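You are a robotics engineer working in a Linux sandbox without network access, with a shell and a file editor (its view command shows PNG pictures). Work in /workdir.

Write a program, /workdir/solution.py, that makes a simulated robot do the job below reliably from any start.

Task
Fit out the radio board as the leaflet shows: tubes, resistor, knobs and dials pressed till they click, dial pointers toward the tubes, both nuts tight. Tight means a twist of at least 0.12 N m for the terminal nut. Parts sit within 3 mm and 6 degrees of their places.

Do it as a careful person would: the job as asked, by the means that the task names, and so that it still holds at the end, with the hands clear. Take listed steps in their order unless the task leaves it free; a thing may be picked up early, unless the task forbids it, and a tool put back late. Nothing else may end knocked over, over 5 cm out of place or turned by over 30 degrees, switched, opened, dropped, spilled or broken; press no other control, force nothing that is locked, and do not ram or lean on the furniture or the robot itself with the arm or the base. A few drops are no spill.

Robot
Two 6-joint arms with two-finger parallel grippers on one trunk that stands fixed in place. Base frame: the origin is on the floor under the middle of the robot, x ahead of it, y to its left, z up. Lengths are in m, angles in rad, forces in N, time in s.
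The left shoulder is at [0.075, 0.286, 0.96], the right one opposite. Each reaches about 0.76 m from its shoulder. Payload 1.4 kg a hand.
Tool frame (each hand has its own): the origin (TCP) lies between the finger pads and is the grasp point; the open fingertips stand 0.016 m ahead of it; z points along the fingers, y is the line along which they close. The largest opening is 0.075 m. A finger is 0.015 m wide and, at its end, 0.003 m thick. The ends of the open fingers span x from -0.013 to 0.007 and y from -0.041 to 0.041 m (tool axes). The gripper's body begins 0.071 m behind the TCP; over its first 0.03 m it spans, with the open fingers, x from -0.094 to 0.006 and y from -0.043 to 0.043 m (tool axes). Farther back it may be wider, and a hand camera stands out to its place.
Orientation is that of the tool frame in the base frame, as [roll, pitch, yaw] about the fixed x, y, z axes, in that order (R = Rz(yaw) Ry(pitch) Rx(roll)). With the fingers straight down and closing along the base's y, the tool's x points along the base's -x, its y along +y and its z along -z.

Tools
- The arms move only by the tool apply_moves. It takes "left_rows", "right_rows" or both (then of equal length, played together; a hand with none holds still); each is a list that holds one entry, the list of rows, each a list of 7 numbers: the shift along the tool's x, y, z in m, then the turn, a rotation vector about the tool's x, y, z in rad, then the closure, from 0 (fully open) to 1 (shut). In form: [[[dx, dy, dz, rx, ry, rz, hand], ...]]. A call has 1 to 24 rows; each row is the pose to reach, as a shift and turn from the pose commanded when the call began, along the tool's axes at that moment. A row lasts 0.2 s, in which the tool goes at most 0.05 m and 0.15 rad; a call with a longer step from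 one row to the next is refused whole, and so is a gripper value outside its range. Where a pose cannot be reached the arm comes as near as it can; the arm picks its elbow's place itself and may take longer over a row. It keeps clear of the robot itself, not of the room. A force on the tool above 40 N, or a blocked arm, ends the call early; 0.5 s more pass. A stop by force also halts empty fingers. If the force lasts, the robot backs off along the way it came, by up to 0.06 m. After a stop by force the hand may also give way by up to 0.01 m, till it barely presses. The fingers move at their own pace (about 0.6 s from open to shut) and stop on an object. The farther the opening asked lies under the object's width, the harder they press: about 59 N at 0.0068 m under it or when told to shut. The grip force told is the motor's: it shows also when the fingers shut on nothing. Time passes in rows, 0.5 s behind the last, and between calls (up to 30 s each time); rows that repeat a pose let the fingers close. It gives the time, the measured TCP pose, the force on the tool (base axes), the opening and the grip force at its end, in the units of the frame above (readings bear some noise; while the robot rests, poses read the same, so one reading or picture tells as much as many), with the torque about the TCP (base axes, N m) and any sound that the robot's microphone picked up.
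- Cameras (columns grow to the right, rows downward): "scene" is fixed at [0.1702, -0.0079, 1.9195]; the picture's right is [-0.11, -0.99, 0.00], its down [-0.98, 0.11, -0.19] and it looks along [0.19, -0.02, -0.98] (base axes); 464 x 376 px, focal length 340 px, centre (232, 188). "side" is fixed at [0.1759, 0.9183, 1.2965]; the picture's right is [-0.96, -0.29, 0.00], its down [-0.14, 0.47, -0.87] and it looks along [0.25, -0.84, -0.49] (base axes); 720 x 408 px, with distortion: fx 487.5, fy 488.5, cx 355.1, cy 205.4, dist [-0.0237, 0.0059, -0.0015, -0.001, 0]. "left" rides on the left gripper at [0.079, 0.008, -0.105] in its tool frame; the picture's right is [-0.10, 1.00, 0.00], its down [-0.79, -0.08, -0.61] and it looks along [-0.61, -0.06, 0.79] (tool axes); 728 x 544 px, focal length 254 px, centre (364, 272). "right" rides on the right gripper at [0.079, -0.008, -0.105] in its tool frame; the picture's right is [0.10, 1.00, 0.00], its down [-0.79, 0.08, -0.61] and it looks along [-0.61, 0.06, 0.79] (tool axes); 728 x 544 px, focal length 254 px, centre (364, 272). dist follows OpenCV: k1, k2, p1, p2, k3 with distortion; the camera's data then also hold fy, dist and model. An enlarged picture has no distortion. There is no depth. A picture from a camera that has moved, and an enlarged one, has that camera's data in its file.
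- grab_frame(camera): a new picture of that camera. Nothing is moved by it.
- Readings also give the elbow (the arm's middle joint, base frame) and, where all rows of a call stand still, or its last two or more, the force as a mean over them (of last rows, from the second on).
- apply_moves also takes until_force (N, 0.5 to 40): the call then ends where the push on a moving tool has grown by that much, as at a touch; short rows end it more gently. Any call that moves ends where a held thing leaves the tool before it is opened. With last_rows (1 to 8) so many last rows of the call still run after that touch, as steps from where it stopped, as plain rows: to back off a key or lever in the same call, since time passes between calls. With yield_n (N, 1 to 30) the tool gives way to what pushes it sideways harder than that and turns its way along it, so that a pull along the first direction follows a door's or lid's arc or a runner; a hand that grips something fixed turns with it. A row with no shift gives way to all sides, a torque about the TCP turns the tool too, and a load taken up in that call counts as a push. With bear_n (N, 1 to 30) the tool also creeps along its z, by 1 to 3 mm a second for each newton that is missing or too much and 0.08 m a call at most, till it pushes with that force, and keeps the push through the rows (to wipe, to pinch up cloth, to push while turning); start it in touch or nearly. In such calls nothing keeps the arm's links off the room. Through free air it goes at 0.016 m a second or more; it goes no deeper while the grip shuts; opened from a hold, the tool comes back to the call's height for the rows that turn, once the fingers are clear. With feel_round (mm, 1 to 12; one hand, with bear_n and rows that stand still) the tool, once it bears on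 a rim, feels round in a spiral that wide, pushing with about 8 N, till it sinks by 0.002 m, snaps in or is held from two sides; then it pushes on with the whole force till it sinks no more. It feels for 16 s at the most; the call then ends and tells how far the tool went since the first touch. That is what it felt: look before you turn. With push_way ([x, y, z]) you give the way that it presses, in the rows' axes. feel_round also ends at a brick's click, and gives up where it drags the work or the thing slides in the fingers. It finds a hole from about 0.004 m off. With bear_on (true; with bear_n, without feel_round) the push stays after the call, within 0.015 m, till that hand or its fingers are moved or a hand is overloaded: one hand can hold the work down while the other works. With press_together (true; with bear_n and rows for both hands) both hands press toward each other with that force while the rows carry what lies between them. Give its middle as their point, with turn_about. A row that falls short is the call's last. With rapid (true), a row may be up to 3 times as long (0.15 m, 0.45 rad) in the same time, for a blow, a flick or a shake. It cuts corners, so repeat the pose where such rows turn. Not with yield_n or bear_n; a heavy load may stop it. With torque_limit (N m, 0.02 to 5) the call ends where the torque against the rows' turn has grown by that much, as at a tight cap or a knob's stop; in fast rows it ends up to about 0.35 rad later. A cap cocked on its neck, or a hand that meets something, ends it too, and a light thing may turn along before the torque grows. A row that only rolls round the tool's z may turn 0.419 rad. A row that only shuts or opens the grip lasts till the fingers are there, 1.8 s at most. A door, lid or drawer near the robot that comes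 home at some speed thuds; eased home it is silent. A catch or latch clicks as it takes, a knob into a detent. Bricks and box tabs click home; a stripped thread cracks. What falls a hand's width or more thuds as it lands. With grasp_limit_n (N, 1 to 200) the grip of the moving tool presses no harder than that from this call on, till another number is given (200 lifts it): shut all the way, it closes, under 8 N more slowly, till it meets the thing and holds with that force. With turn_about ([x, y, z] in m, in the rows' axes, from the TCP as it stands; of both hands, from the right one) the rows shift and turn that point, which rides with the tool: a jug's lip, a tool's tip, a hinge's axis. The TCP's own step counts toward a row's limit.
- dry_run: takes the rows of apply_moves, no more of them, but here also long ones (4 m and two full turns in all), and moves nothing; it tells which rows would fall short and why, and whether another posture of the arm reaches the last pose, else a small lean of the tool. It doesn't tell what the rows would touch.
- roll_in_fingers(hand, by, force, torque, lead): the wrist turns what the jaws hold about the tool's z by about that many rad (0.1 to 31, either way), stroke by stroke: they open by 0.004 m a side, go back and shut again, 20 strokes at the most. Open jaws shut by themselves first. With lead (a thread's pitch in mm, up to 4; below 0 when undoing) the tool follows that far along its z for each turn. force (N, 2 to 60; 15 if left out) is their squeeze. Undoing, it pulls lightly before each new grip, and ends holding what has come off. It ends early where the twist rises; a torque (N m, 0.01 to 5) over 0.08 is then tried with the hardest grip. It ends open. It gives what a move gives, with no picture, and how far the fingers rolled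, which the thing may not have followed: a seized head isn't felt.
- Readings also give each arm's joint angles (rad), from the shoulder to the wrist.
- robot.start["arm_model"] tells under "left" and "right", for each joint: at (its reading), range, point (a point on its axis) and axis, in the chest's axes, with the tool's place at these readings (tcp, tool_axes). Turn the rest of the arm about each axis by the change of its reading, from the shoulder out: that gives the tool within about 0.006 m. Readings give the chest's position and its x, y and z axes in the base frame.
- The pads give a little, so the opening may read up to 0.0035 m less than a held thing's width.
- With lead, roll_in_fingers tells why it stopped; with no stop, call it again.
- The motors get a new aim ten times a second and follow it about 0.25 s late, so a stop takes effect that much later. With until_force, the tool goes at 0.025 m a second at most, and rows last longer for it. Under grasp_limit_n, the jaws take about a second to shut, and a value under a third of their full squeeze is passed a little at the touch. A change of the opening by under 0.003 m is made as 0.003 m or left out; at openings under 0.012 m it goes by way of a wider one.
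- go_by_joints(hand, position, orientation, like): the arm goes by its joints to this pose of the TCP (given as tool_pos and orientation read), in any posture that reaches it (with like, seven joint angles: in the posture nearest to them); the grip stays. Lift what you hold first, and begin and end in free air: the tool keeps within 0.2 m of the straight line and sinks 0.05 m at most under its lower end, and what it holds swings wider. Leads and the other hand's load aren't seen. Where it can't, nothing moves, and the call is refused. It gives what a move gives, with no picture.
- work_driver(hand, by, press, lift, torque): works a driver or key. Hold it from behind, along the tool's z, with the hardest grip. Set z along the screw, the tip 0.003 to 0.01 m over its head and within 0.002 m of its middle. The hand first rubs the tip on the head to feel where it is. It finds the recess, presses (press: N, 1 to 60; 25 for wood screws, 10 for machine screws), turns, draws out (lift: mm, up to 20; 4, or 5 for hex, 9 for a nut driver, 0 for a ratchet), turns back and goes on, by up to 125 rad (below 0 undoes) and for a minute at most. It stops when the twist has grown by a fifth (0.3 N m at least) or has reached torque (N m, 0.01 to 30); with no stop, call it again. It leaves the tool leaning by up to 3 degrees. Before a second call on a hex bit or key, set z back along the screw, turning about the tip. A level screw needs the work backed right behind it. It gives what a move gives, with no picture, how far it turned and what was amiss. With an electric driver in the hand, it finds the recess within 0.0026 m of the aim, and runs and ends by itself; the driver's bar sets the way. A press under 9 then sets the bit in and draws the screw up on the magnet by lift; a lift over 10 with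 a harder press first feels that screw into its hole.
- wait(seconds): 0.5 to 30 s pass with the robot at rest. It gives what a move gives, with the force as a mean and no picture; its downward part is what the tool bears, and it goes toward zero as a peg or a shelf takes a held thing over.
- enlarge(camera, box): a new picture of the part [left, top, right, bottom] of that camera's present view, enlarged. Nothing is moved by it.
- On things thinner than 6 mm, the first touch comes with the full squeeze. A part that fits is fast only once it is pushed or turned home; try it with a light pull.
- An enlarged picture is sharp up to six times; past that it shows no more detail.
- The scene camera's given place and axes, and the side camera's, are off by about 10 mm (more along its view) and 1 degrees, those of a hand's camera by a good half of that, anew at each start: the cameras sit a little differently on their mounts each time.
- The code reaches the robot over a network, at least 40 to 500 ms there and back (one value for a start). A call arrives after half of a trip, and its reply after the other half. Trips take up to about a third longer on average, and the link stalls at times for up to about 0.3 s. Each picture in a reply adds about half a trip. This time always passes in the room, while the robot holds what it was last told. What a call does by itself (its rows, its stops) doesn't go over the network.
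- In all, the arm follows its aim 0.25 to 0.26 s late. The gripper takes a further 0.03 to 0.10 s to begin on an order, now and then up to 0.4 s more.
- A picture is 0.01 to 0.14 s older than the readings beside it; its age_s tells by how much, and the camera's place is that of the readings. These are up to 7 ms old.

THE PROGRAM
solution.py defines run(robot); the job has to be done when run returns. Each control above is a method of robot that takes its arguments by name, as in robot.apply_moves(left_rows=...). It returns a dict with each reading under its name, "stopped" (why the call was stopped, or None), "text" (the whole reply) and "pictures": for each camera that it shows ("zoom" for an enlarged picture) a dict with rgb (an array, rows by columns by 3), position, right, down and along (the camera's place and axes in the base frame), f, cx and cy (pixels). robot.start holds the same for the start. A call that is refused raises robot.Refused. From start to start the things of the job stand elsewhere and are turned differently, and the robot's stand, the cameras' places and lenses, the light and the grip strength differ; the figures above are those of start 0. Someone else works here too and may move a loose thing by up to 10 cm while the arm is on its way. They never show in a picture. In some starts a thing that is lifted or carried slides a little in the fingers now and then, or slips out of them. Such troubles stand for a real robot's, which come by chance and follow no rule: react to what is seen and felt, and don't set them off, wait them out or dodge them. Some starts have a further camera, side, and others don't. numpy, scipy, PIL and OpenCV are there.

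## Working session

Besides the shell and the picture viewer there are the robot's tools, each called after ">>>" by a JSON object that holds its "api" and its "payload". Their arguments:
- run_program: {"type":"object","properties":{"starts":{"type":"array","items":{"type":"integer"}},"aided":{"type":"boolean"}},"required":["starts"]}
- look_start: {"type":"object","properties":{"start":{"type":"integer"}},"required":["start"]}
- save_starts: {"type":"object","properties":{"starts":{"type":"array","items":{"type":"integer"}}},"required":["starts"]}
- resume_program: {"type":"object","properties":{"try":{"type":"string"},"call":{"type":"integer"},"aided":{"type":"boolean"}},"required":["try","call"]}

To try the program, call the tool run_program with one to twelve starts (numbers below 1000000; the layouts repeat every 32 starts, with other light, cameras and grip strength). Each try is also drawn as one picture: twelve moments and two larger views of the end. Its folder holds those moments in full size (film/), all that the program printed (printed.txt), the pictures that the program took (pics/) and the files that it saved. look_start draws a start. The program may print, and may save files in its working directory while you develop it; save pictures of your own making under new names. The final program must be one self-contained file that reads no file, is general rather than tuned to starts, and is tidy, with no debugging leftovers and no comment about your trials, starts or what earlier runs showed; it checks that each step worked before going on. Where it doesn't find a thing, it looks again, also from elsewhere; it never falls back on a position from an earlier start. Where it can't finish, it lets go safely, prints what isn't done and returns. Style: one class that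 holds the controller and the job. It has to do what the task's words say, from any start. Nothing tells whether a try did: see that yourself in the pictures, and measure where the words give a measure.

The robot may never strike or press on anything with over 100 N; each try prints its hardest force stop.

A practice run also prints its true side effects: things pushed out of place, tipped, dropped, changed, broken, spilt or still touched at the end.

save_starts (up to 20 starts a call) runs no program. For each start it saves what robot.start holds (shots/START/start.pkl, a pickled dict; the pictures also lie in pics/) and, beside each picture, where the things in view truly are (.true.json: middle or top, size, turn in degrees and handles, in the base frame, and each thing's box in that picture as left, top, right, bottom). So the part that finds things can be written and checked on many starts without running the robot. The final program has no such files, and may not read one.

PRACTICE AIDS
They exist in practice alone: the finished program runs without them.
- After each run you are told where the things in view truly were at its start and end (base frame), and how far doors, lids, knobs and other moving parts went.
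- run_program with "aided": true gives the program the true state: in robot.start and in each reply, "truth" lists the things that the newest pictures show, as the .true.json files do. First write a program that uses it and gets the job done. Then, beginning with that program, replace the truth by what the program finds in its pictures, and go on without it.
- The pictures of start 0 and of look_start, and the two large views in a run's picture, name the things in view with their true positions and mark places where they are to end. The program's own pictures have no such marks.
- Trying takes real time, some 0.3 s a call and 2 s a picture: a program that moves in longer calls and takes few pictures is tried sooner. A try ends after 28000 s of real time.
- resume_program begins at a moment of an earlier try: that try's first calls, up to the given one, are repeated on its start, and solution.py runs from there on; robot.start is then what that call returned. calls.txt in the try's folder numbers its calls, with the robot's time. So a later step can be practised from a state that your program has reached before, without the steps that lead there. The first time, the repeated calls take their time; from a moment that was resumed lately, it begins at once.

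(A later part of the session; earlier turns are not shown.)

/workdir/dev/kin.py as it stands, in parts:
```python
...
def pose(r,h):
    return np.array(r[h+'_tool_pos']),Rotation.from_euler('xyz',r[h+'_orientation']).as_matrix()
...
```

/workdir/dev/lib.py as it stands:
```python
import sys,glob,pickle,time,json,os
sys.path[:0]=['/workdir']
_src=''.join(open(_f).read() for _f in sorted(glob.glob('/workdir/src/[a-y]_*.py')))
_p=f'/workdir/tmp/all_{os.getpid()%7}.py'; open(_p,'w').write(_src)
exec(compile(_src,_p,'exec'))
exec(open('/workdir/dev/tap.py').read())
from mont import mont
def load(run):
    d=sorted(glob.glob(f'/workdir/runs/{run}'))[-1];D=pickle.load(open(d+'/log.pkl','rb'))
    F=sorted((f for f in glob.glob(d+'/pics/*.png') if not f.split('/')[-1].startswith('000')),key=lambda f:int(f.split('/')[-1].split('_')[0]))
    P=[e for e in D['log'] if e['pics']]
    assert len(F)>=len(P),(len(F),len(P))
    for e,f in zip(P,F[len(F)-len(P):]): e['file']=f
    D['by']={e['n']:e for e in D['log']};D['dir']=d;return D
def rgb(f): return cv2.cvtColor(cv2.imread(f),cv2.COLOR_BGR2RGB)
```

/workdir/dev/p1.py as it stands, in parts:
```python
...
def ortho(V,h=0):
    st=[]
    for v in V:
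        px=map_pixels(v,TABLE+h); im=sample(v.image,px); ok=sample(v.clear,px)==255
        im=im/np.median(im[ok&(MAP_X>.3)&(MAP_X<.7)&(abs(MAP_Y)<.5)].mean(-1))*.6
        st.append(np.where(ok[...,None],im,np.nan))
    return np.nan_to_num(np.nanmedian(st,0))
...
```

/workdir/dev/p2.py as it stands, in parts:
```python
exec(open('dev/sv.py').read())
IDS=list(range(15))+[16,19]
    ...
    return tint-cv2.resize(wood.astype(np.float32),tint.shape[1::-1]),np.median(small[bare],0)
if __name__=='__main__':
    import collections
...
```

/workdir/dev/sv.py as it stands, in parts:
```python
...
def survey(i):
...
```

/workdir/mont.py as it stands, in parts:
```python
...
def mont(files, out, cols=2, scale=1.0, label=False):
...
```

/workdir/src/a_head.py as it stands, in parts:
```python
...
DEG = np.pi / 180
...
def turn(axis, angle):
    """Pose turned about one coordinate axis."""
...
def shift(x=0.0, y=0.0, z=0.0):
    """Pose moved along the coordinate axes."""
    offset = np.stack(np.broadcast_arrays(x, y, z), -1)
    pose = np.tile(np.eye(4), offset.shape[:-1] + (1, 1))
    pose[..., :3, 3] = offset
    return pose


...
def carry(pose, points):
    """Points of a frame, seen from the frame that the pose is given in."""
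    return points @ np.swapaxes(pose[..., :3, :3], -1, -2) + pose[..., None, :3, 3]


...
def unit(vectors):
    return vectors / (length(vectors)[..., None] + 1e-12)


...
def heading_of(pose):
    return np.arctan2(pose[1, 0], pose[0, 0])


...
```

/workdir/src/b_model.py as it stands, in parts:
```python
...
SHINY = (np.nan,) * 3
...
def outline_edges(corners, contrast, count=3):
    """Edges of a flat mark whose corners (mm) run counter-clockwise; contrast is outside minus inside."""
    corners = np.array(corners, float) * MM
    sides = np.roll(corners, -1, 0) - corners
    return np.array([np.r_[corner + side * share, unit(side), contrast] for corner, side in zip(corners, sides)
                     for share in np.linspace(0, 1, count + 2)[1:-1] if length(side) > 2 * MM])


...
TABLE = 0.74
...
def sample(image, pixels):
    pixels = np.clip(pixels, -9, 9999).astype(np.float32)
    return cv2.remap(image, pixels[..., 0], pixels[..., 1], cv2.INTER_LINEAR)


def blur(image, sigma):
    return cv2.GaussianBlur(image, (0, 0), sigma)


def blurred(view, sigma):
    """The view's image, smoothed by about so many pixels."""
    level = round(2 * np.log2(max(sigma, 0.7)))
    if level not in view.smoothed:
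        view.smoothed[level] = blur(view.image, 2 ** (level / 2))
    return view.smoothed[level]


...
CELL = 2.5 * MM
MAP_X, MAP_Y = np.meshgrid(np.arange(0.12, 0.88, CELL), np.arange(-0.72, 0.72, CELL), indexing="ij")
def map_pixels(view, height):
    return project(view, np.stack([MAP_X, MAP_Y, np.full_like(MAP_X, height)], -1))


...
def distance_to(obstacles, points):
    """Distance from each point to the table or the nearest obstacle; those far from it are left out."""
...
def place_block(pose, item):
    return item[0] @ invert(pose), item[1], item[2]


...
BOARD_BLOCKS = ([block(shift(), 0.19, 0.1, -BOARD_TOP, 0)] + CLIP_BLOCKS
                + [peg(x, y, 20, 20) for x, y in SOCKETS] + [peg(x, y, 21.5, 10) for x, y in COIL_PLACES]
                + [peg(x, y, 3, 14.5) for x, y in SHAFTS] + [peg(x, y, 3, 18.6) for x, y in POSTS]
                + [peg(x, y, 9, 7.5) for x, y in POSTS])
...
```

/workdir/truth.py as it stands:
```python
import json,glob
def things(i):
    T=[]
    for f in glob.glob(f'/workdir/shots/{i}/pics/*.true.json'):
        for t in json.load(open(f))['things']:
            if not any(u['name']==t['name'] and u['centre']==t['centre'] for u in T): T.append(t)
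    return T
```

View /workdir/tmp/a.png

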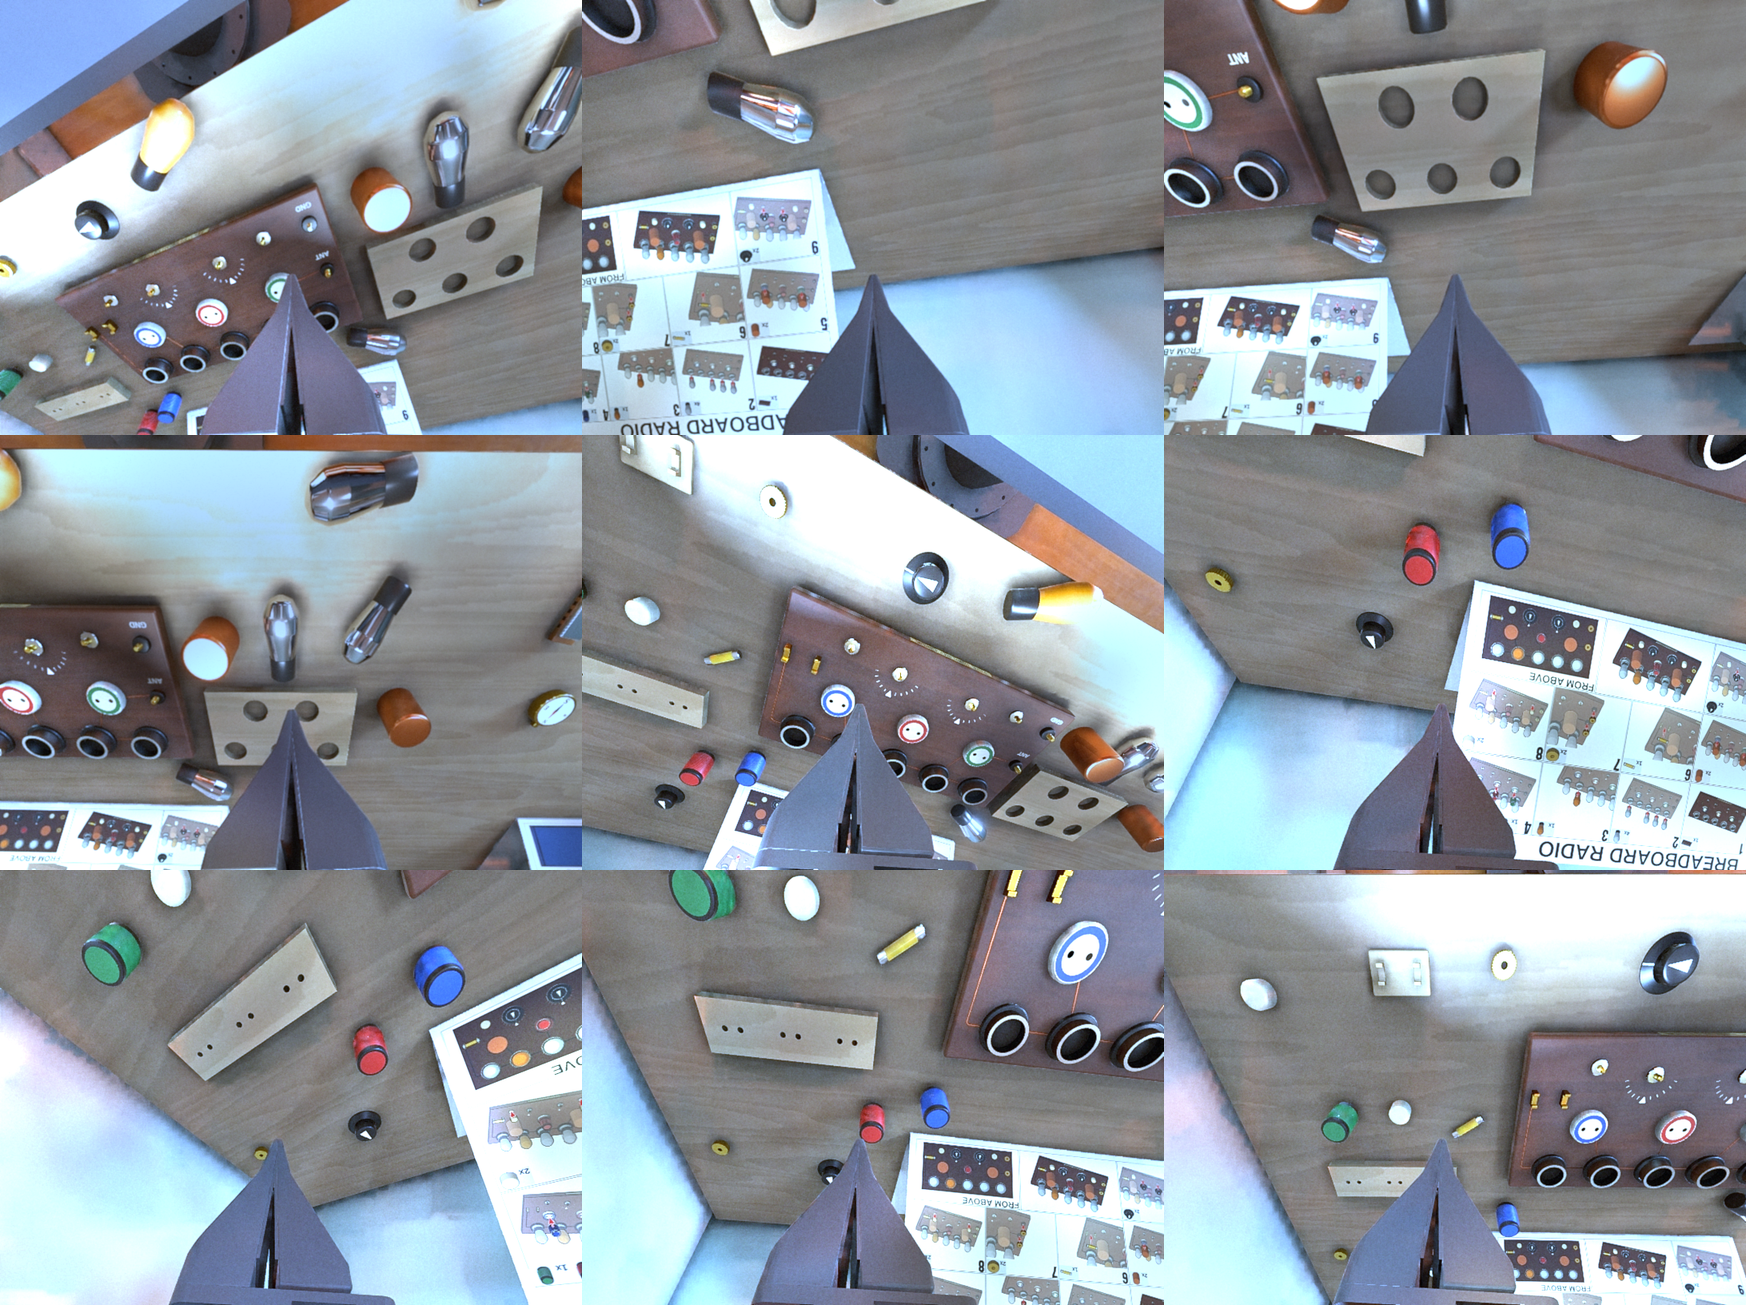

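```bash
cd /workdir && python - <<'E'
from truth import things
for i in range(20):
    print(i,[(t['name'].split()[0][:4]+t['name'].split()[-1][:4],t['centre'],t['tilt']) for t in things(i) if (('tube' in t['name'])!=(t['tilt']>45)) or t['foot_top_z'][0]>.7405 or 5<t['tilt']<80])
E
cat > dev/p3.py <<'E'
exec(open('dev/sv.py').read())
IDS=list(range(15))+[16,19]
def overhead(views, height, feature):
    total, weights = 0, 1e-3
    for view in views:
        pixels = map_pixels(view, TABLE + height)
        distance = np.hypot(np.hypot(MAP_X - view.pose[0, 3], MAP_Y - view.pose[1, 3]), TABLE - view.pose[2, 3])
        weight = cv2.erode(sample(view.clear, pixels), np.ones((5, 5))) / np.float32(255) * np.float32(0.4 / distance) ** 3
        total, weights = total + weight * feature(view, np.log(sample(blurred(view, 0.7), pixels) + 1e-3)), weights + weight
    return total / (weights + 0.3)
def match(terms_at, yaws):
    best, turns = np.full(MAP_X.shape, -np.inf), np.zeros(MAP_X.shape)
    for yaw in yaws:
        terms = terms_at(yaw)
        offsets = np.round(carry(turn(Z, yaw), np.array([(x, y, 0) for _, x, y in terms]))[:, :2] / CELL).astype(int)
        score = sum(np.roll(term[0], -offset, (0, 1)) for term, offset in zip(terms, offsets)) / len(terms)
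        turns[score > best], best = yaw, np.maximum(best, score)
    return best, turns
def slopes(view, colours):
    along, across = np.gradient(blur(colours[..., 1:].mean(-1), 0.8))
    return (along + 1j * across) / np.sqrt(along ** 2 + across ** 2 + 0.02 ** 2)
def spot_outline(slope, edges, yaws, allowed=True):
    inward = 1j * (edges[:, 3] + 1j * edges[:, 4])
    score, turns = match(lambda yaw: [((slope / (way * np.exp(1j * yaw)).astype(np.complex64)).real, *edge[:2]) for way, edge in zip(inward, edges)], yaws)
    at = np.unravel_index((score * allowed).argmax(), score.shape)
    return shift(MAP_X[at], MAP_Y[at], TABLE) @ turn(Z, turns[at]), score[at]
def rectangle(x,y,n): return outline_edges([(x/2,y/2,0),(-x/2,y/2,0),(-x/2,-y/2,0),(x/2,-y/2,0)],SHINY,n)
def straight(l,n=30): return outline_edges([(0,l/2,0),(0,-l/2,0)],SHINY,n)[:n]
def to_px(P): return np.c_[(P[:,1]+.72)/CELL,(P[:,0]-.12)/CELL]
if __name__=='__main__':
    from p1 import ortho
    import warnings; warnings.simplefilter('ignore')
    out=[]
    for i in IDS:
        D,V,B=survey(i); V=[v for v in V if v.tag=='survey']; t0=time.time()
        low=overhead(V,0,slopes); high=overhead(V,.01,slopes)
        P=np.dstack([MAP_X,MAP_Y,MAP_X*0+TABLE+.005])
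        free=distance_to([place_block(B,BOARD_BLOCKS[0])],P+(0,0,.015))>.015
        R=[]
        for name,sl,E,yaws,al in (('front',low,straight(1000),np.arange(-3,3.1,.5),(abs(MAP_Y-.07)<.01)&(MAP_X<.42)),('wall',low,straight(450),np.arange(-93,-86.9,.5),(abs(MAP_X-.6)<.01)&(MAP_Y<-.4)),
                ('leaflet',low,straight(420,40),np.arange(-20,20,1),(MAP_X>B[0,3]+.1)),('tubes',high,rectangle(125,195,8),np.arange(-90,90,2),free),('coils',high,rectangle(52,185,8),np.arange(-90,90,2),free),('rest',high,rectangle(36,56,5),np.arange(-90,90,5),free)):
            T,s=spot_outline(sl,E,yaws*DEG,al); R.append((name,T,s,E))
        print(i,round(time.time()-t0,1),*[f'{n} {T[0,3]:.3f} {T[1,3]:.3f} {heading_of(T)/DEG:.0f} s{s:.2f} |' for n,T,s,E in R])
        im=((ortho(V,.008)**1.5).clip(0,1)*255).astype('uint8').copy()
        for n,T,s,E in R:
            for u in to_px(carry(T,E[:,:3])): cv2.circle(im,tuple(u.round().astype(int).tolist()),1,(0,255,255),-1)
        im=im[::-1,::-1].copy(); cv2.putText(im,str(i),(5,20),0,.7,(0,255,0),2); out.append(im)
    mont(out,'tmp/a.png',3,1.1)
E
time python dev/p3.py
```

```text
0 []
1 []
2 []
3 [('silvtube', [0.463, 0.328, 0.79], 0)]
4 [('redcoil', [0.526, -0.203, 0.755], 90)]
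5 []
6 []
7 []
8 []
9 []
10 []
11 [('redcoil', [0.525, -0.256, 0.755], 90)]
12 []
13 []
14 []
15 []
16 []
17 []
18 []
19 []
0 6.6 front 0.233 0.062 0 s0.88 | wall 0.600 -0.588 -89 s0.61 | leaflet 0.660 -0.018 1 s0.91 | tubes 0.510 0.290 0 s0.90 | coils 0.550 -0.388 2 s0.87 | rest 0.300 -0.348 0 s0.83 |
1 6.4 front 0.290 0.062 0 s0.91 | wall 0.590 -0.543 -91 s0.68 | leaflet 0.750 0.015 -7 s0.88 | tubes 0.570 0.337 0 s0.88 | coils 0.610 -0.340 0 s0.86 | rest 0.355 -0.300 0 s0.80 |
2 6.4 front 0.288 0.080 -0 s0.89 | wall 0.590 -0.595 -90 s0.53 | leaflet 0.745 -0.128 -6 s0.88 | tubes 0.568 0.282 0 s0.86 | coils 0.603 -0.395 2 s0.83 | rest 0.350 -0.353 0 s0.78 |
3 6.4 front 0.185 0.062 0 s0.85 | wall 0.598 -0.533 -90 s0.74 | leaflet 0.630 0.127 -5 s0.93 | tubes 0.428 0.332 4 s0.78 | coils 0.505 -0.330 2 s0.82 | rest 0.255 -0.295 0 s0.85 |
4 6.3 front 0.288 0.062 0 s0.91 | wall 0.593 -0.490 -90 s0.74 | leaflet 0.748 0.107 3 s0.88 | tubes 0.560 0.377 0 s0.86 | coils 0.610 -0.273 6 s0.79 | rest 0.355 -0.250 0 s0.78 |
5 6.2 front 0.180 0.070 0 s0.85 | wall 0.608 -0.590 -90 s0.66 | leaflet 0.638 0.040 4 s0.83 | tubes 0.458 0.287 0 s0.78 | coils 0.500 -0.385 0 s0.78 | rest 0.250 -0.348 0 s0.86 |
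6 6.3 front 0.190 0.067 -0 s0.90 | wall 0.600 -0.553 -92 s0.61 | leaflet 0.648 -0.013 1 s0.91 | tubes 0.470 0.332 0 s0.89 | coils 0.505 -0.345 0 s0.86 | rest 0.253 -0.305 0 s0.81 |
7 6.4 front 0.178 0.070 0 s0.79 | wall 0.590 -0.593 -90 s0.66 | leaflet 0.618 -0.010 -1 s0.91 | tubes 0.453 0.287 0 s0.92 | coils 0.490 -0.385 0 s0.87 | rest 0.243 -0.348 0 s0.82 |
8 6.1 front 0.298 0.062 0 s0.90 | wall 0.598 -0.485 -90 s0.70 | leaflet 0.740 0.080 6 s0.80 | tubes 0.573 0.395 0 s0.85 | coils 0.620 -0.283 2 s0.79 | rest 0.620 -0.208 -90 s0.70 |
9 5.9 front 0.240 0.067 -0 s0.90 | wall 0.600 -0.600 -90 s0.51 | leaflet 0.685 -0.068 0 s0.90 | tubes 0.520 0.285 0 s0.85 | coils 0.555 -0.393 0 s0.81 | rest 0.305 -0.350 0 s0.82 |
10 6.0 front 0.288 0.065 0 s0.90 | wall 0.590 -0.593 -90 s0.48 | leaflet 0.748 -0.080 -3 s0.77 | tubes 0.563 0.292 0 s0.87 | coils 0.610 -0.383 2 s0.80 | rest 0.355 -0.345 0 s0.84 |
11 6.3 front 0.175 0.070 -1 s0.88 | wall 0.598 -0.600 -91 s0.66 | leaflet 0.620 -0.040 6 s0.93 | tubes 0.458 0.282 0 s0.84 | coils 0.483 -0.390 -2 s0.84 | rest 0.235 -0.348 0 s0.87 |
12 6.3 front 0.285 0.062 -0 s0.91 | wall 0.595 -0.608 -91 s0.62 | leaflet 0.750 -0.098 0 s0.88 | tubes 0.568 0.280 0 s0.88 | coils 0.600 -0.398 0 s0.87 | rest 0.600 -0.323 -90 s0.75 |
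13 6.3 front 0.340 0.062 0 s0.91 | wall 0.600 -0.490 -90 s0.71 | leaflet 0.803 0.085 -6 s0.84 | tubes 0.618 0.390 0 s0.86 | coils 0.663 -0.288 2 s0.85 | rest 0.660 -0.213 -90 s0.73 |
14 6.2 front 0.283 0.070 0 s0.90 | wall 0.595 -0.488 -90 s0.80 | leaflet 0.713 0.032 -4 s0.90 | tubes 0.560 0.390 0 s0.86 | coils 0.603 -0.285 2 s0.82 | rest 0.350 -0.250 0 s0.79 |
16 6.1 front 0.185 0.070 0 s0.88 | wall 0.593 -0.533 -91 s0.62 | leaflet 0.638 -0.045 -7 s0.90 | tubes 0.463 0.337 0 s0.89 | coils 0.503 -0.333 0 s0.78 | rest 0.253 -0.298 0 s0.87 |
19 6.7 front 0.293 0.067 -1 s0.89 | wall 0.603 -0.553 -92 s0.66 | leaflet 0.743 -0.125 -2 s0.86 | tubes 0.568 0.335 -6 s0.85 | coils 0.605 -0.353 -2 s0.85 | rest 0.353 -0.308 0 s0.84 |
real	2m3.862s
user	2m3.473s
sys	0m1.827s
```

View /workdir/tmp/a.png

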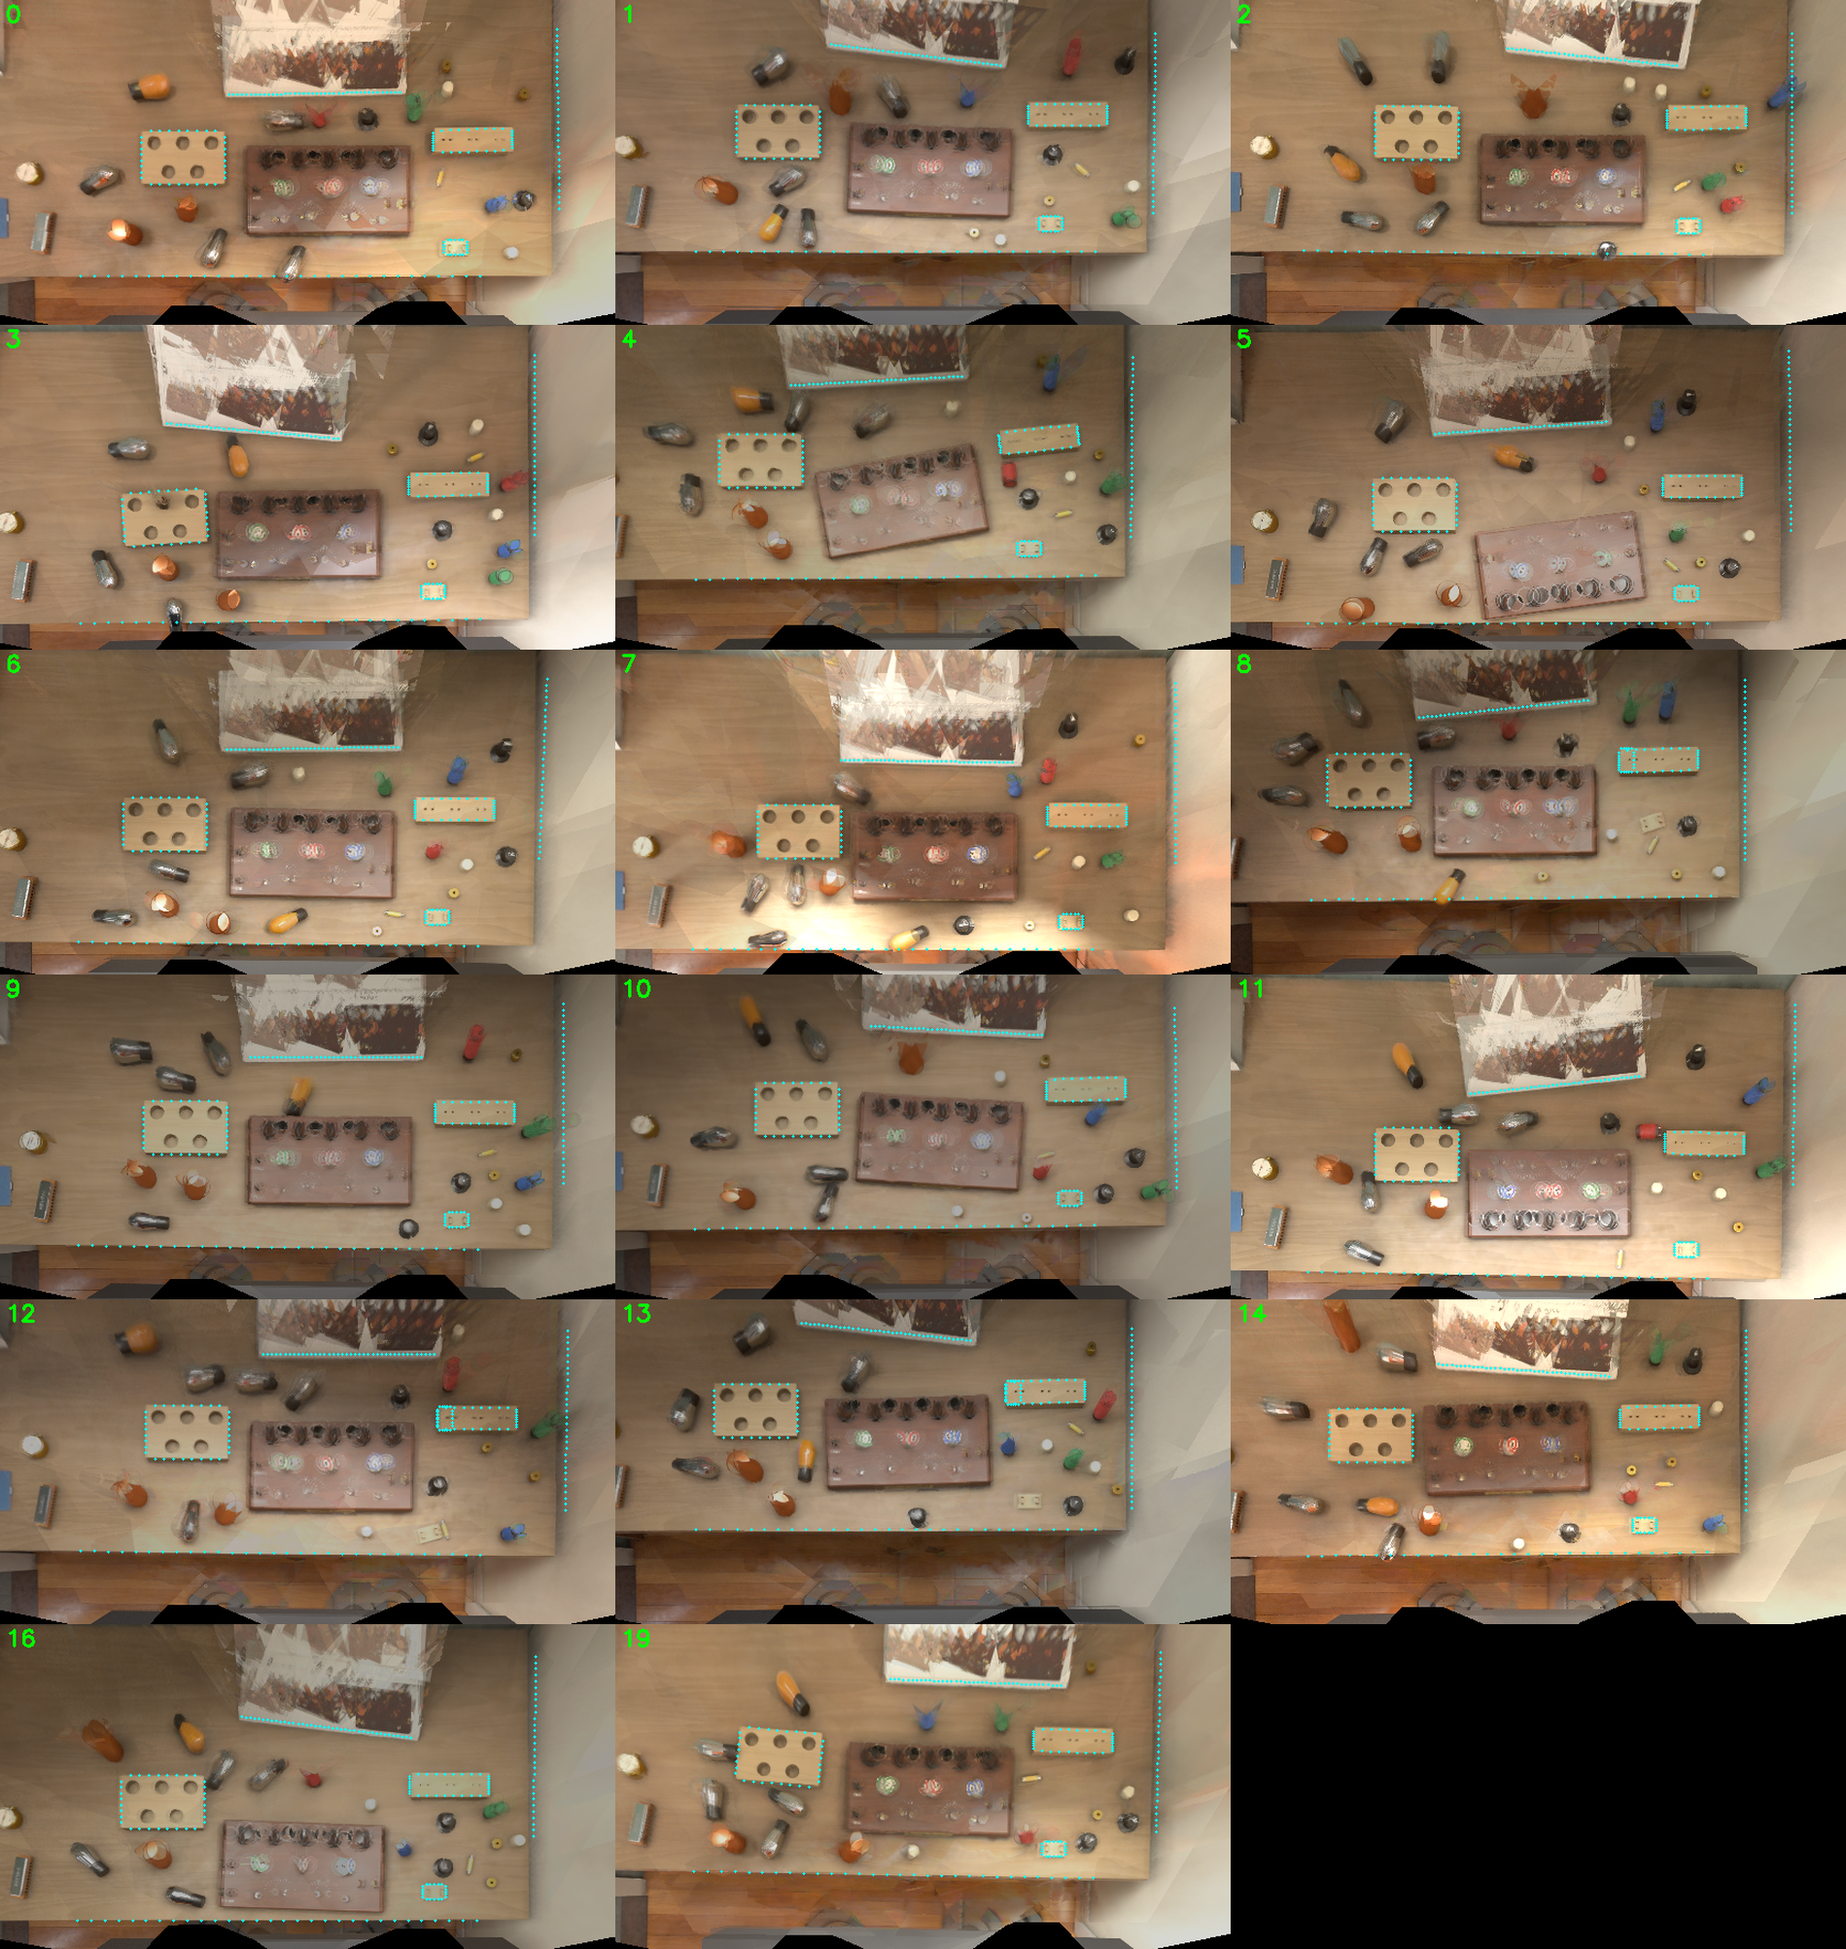

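```bash
cd /workdir && cat > dev/p4.py <<'E'
exec(open('dev/p3.py').read().split("if __name__")[0])
TINTS={'dark':(-.16,-.08,.1),'grey':(0,-.09,.11),'pale':(.1,-.08,.06),'green':(-.07,-.42,-.13),'red':(-.09,.45,.04),'blue':(-.05,-.24,.38),'copper':(-.12,.32,-.4),'amber':(.02,.12,-.26),'yellow':(0,-.02,-.25)}
TINT=np.array([(.12,.12,.12),(1,-1,0),(0,-1,1)],np.float32)
def wood(view):
    c=np.log(sample(view.image,map_pixels(view,TABLE)[::2,::2])+1e-3)@TINT.T
    m=cv2.medianBlur(np.clip(c*250+128,0,255).astype(np.uint8),25)
    return cv2.resize(blur((m.astype(np.float32)-127.5)/250,1.5),MAP_X.shape[::-1])
def evidence(views,height):
    P=unit(np.array(list(TINTS.values()),np.float32))
    def f(view,c):
        t=c@TINT.T-view.wood; t=t/np.sqrt((t*t).sum(-1,keepdims=True)+.035**2)
        e=np.maximum(t@P.T,0); e*=e; e*=e; e*=e
        return e.transpose(2,0,1)
    return dict(zip(TINTS,overhead(views,height,f)))
if __name__=='__main__':
    out=[]
    for i in (7,8,16):
        D,V,B=survey(i); V=[v for v in V if v.tag=='survey']; t0=time.time()
        for v in V: v.wood=wood(v)
        for h in (.008,.02,.04):
            E=evidence(V,h); print(time.time()-t0)
            cols={'dark':(255,0,255),'grey':(0,200,200),'pale':(255,255,255),'green':(0,255,0),'red':(255,0,0),'blue':(0,0,255),'copper':(200,90,0),'amber':(255,170,0),'yellow':(255,255,0)}
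            st=np.array([E[k] for k in cols]); im=np.array(list(cols.values()))[st.argmax(0)]*st.max(0)[...,None]
            out.append(im.clip(0,255).astype('uint8')[::-1,::-1].copy())
    mont(out,'tmp/a.png',3,1.1)
E
time python dev/p4.py
```

```text
0.4863276481628418
0.8053336143493652
1.136061429977417
0.385622501373291
0.6352779865264893
0.8812770843505859
0.384202241897583
0.6397254467010498
0.8984456062316895
real	0m5.408s
user	0m5.334s
sys	0m0.496s
```

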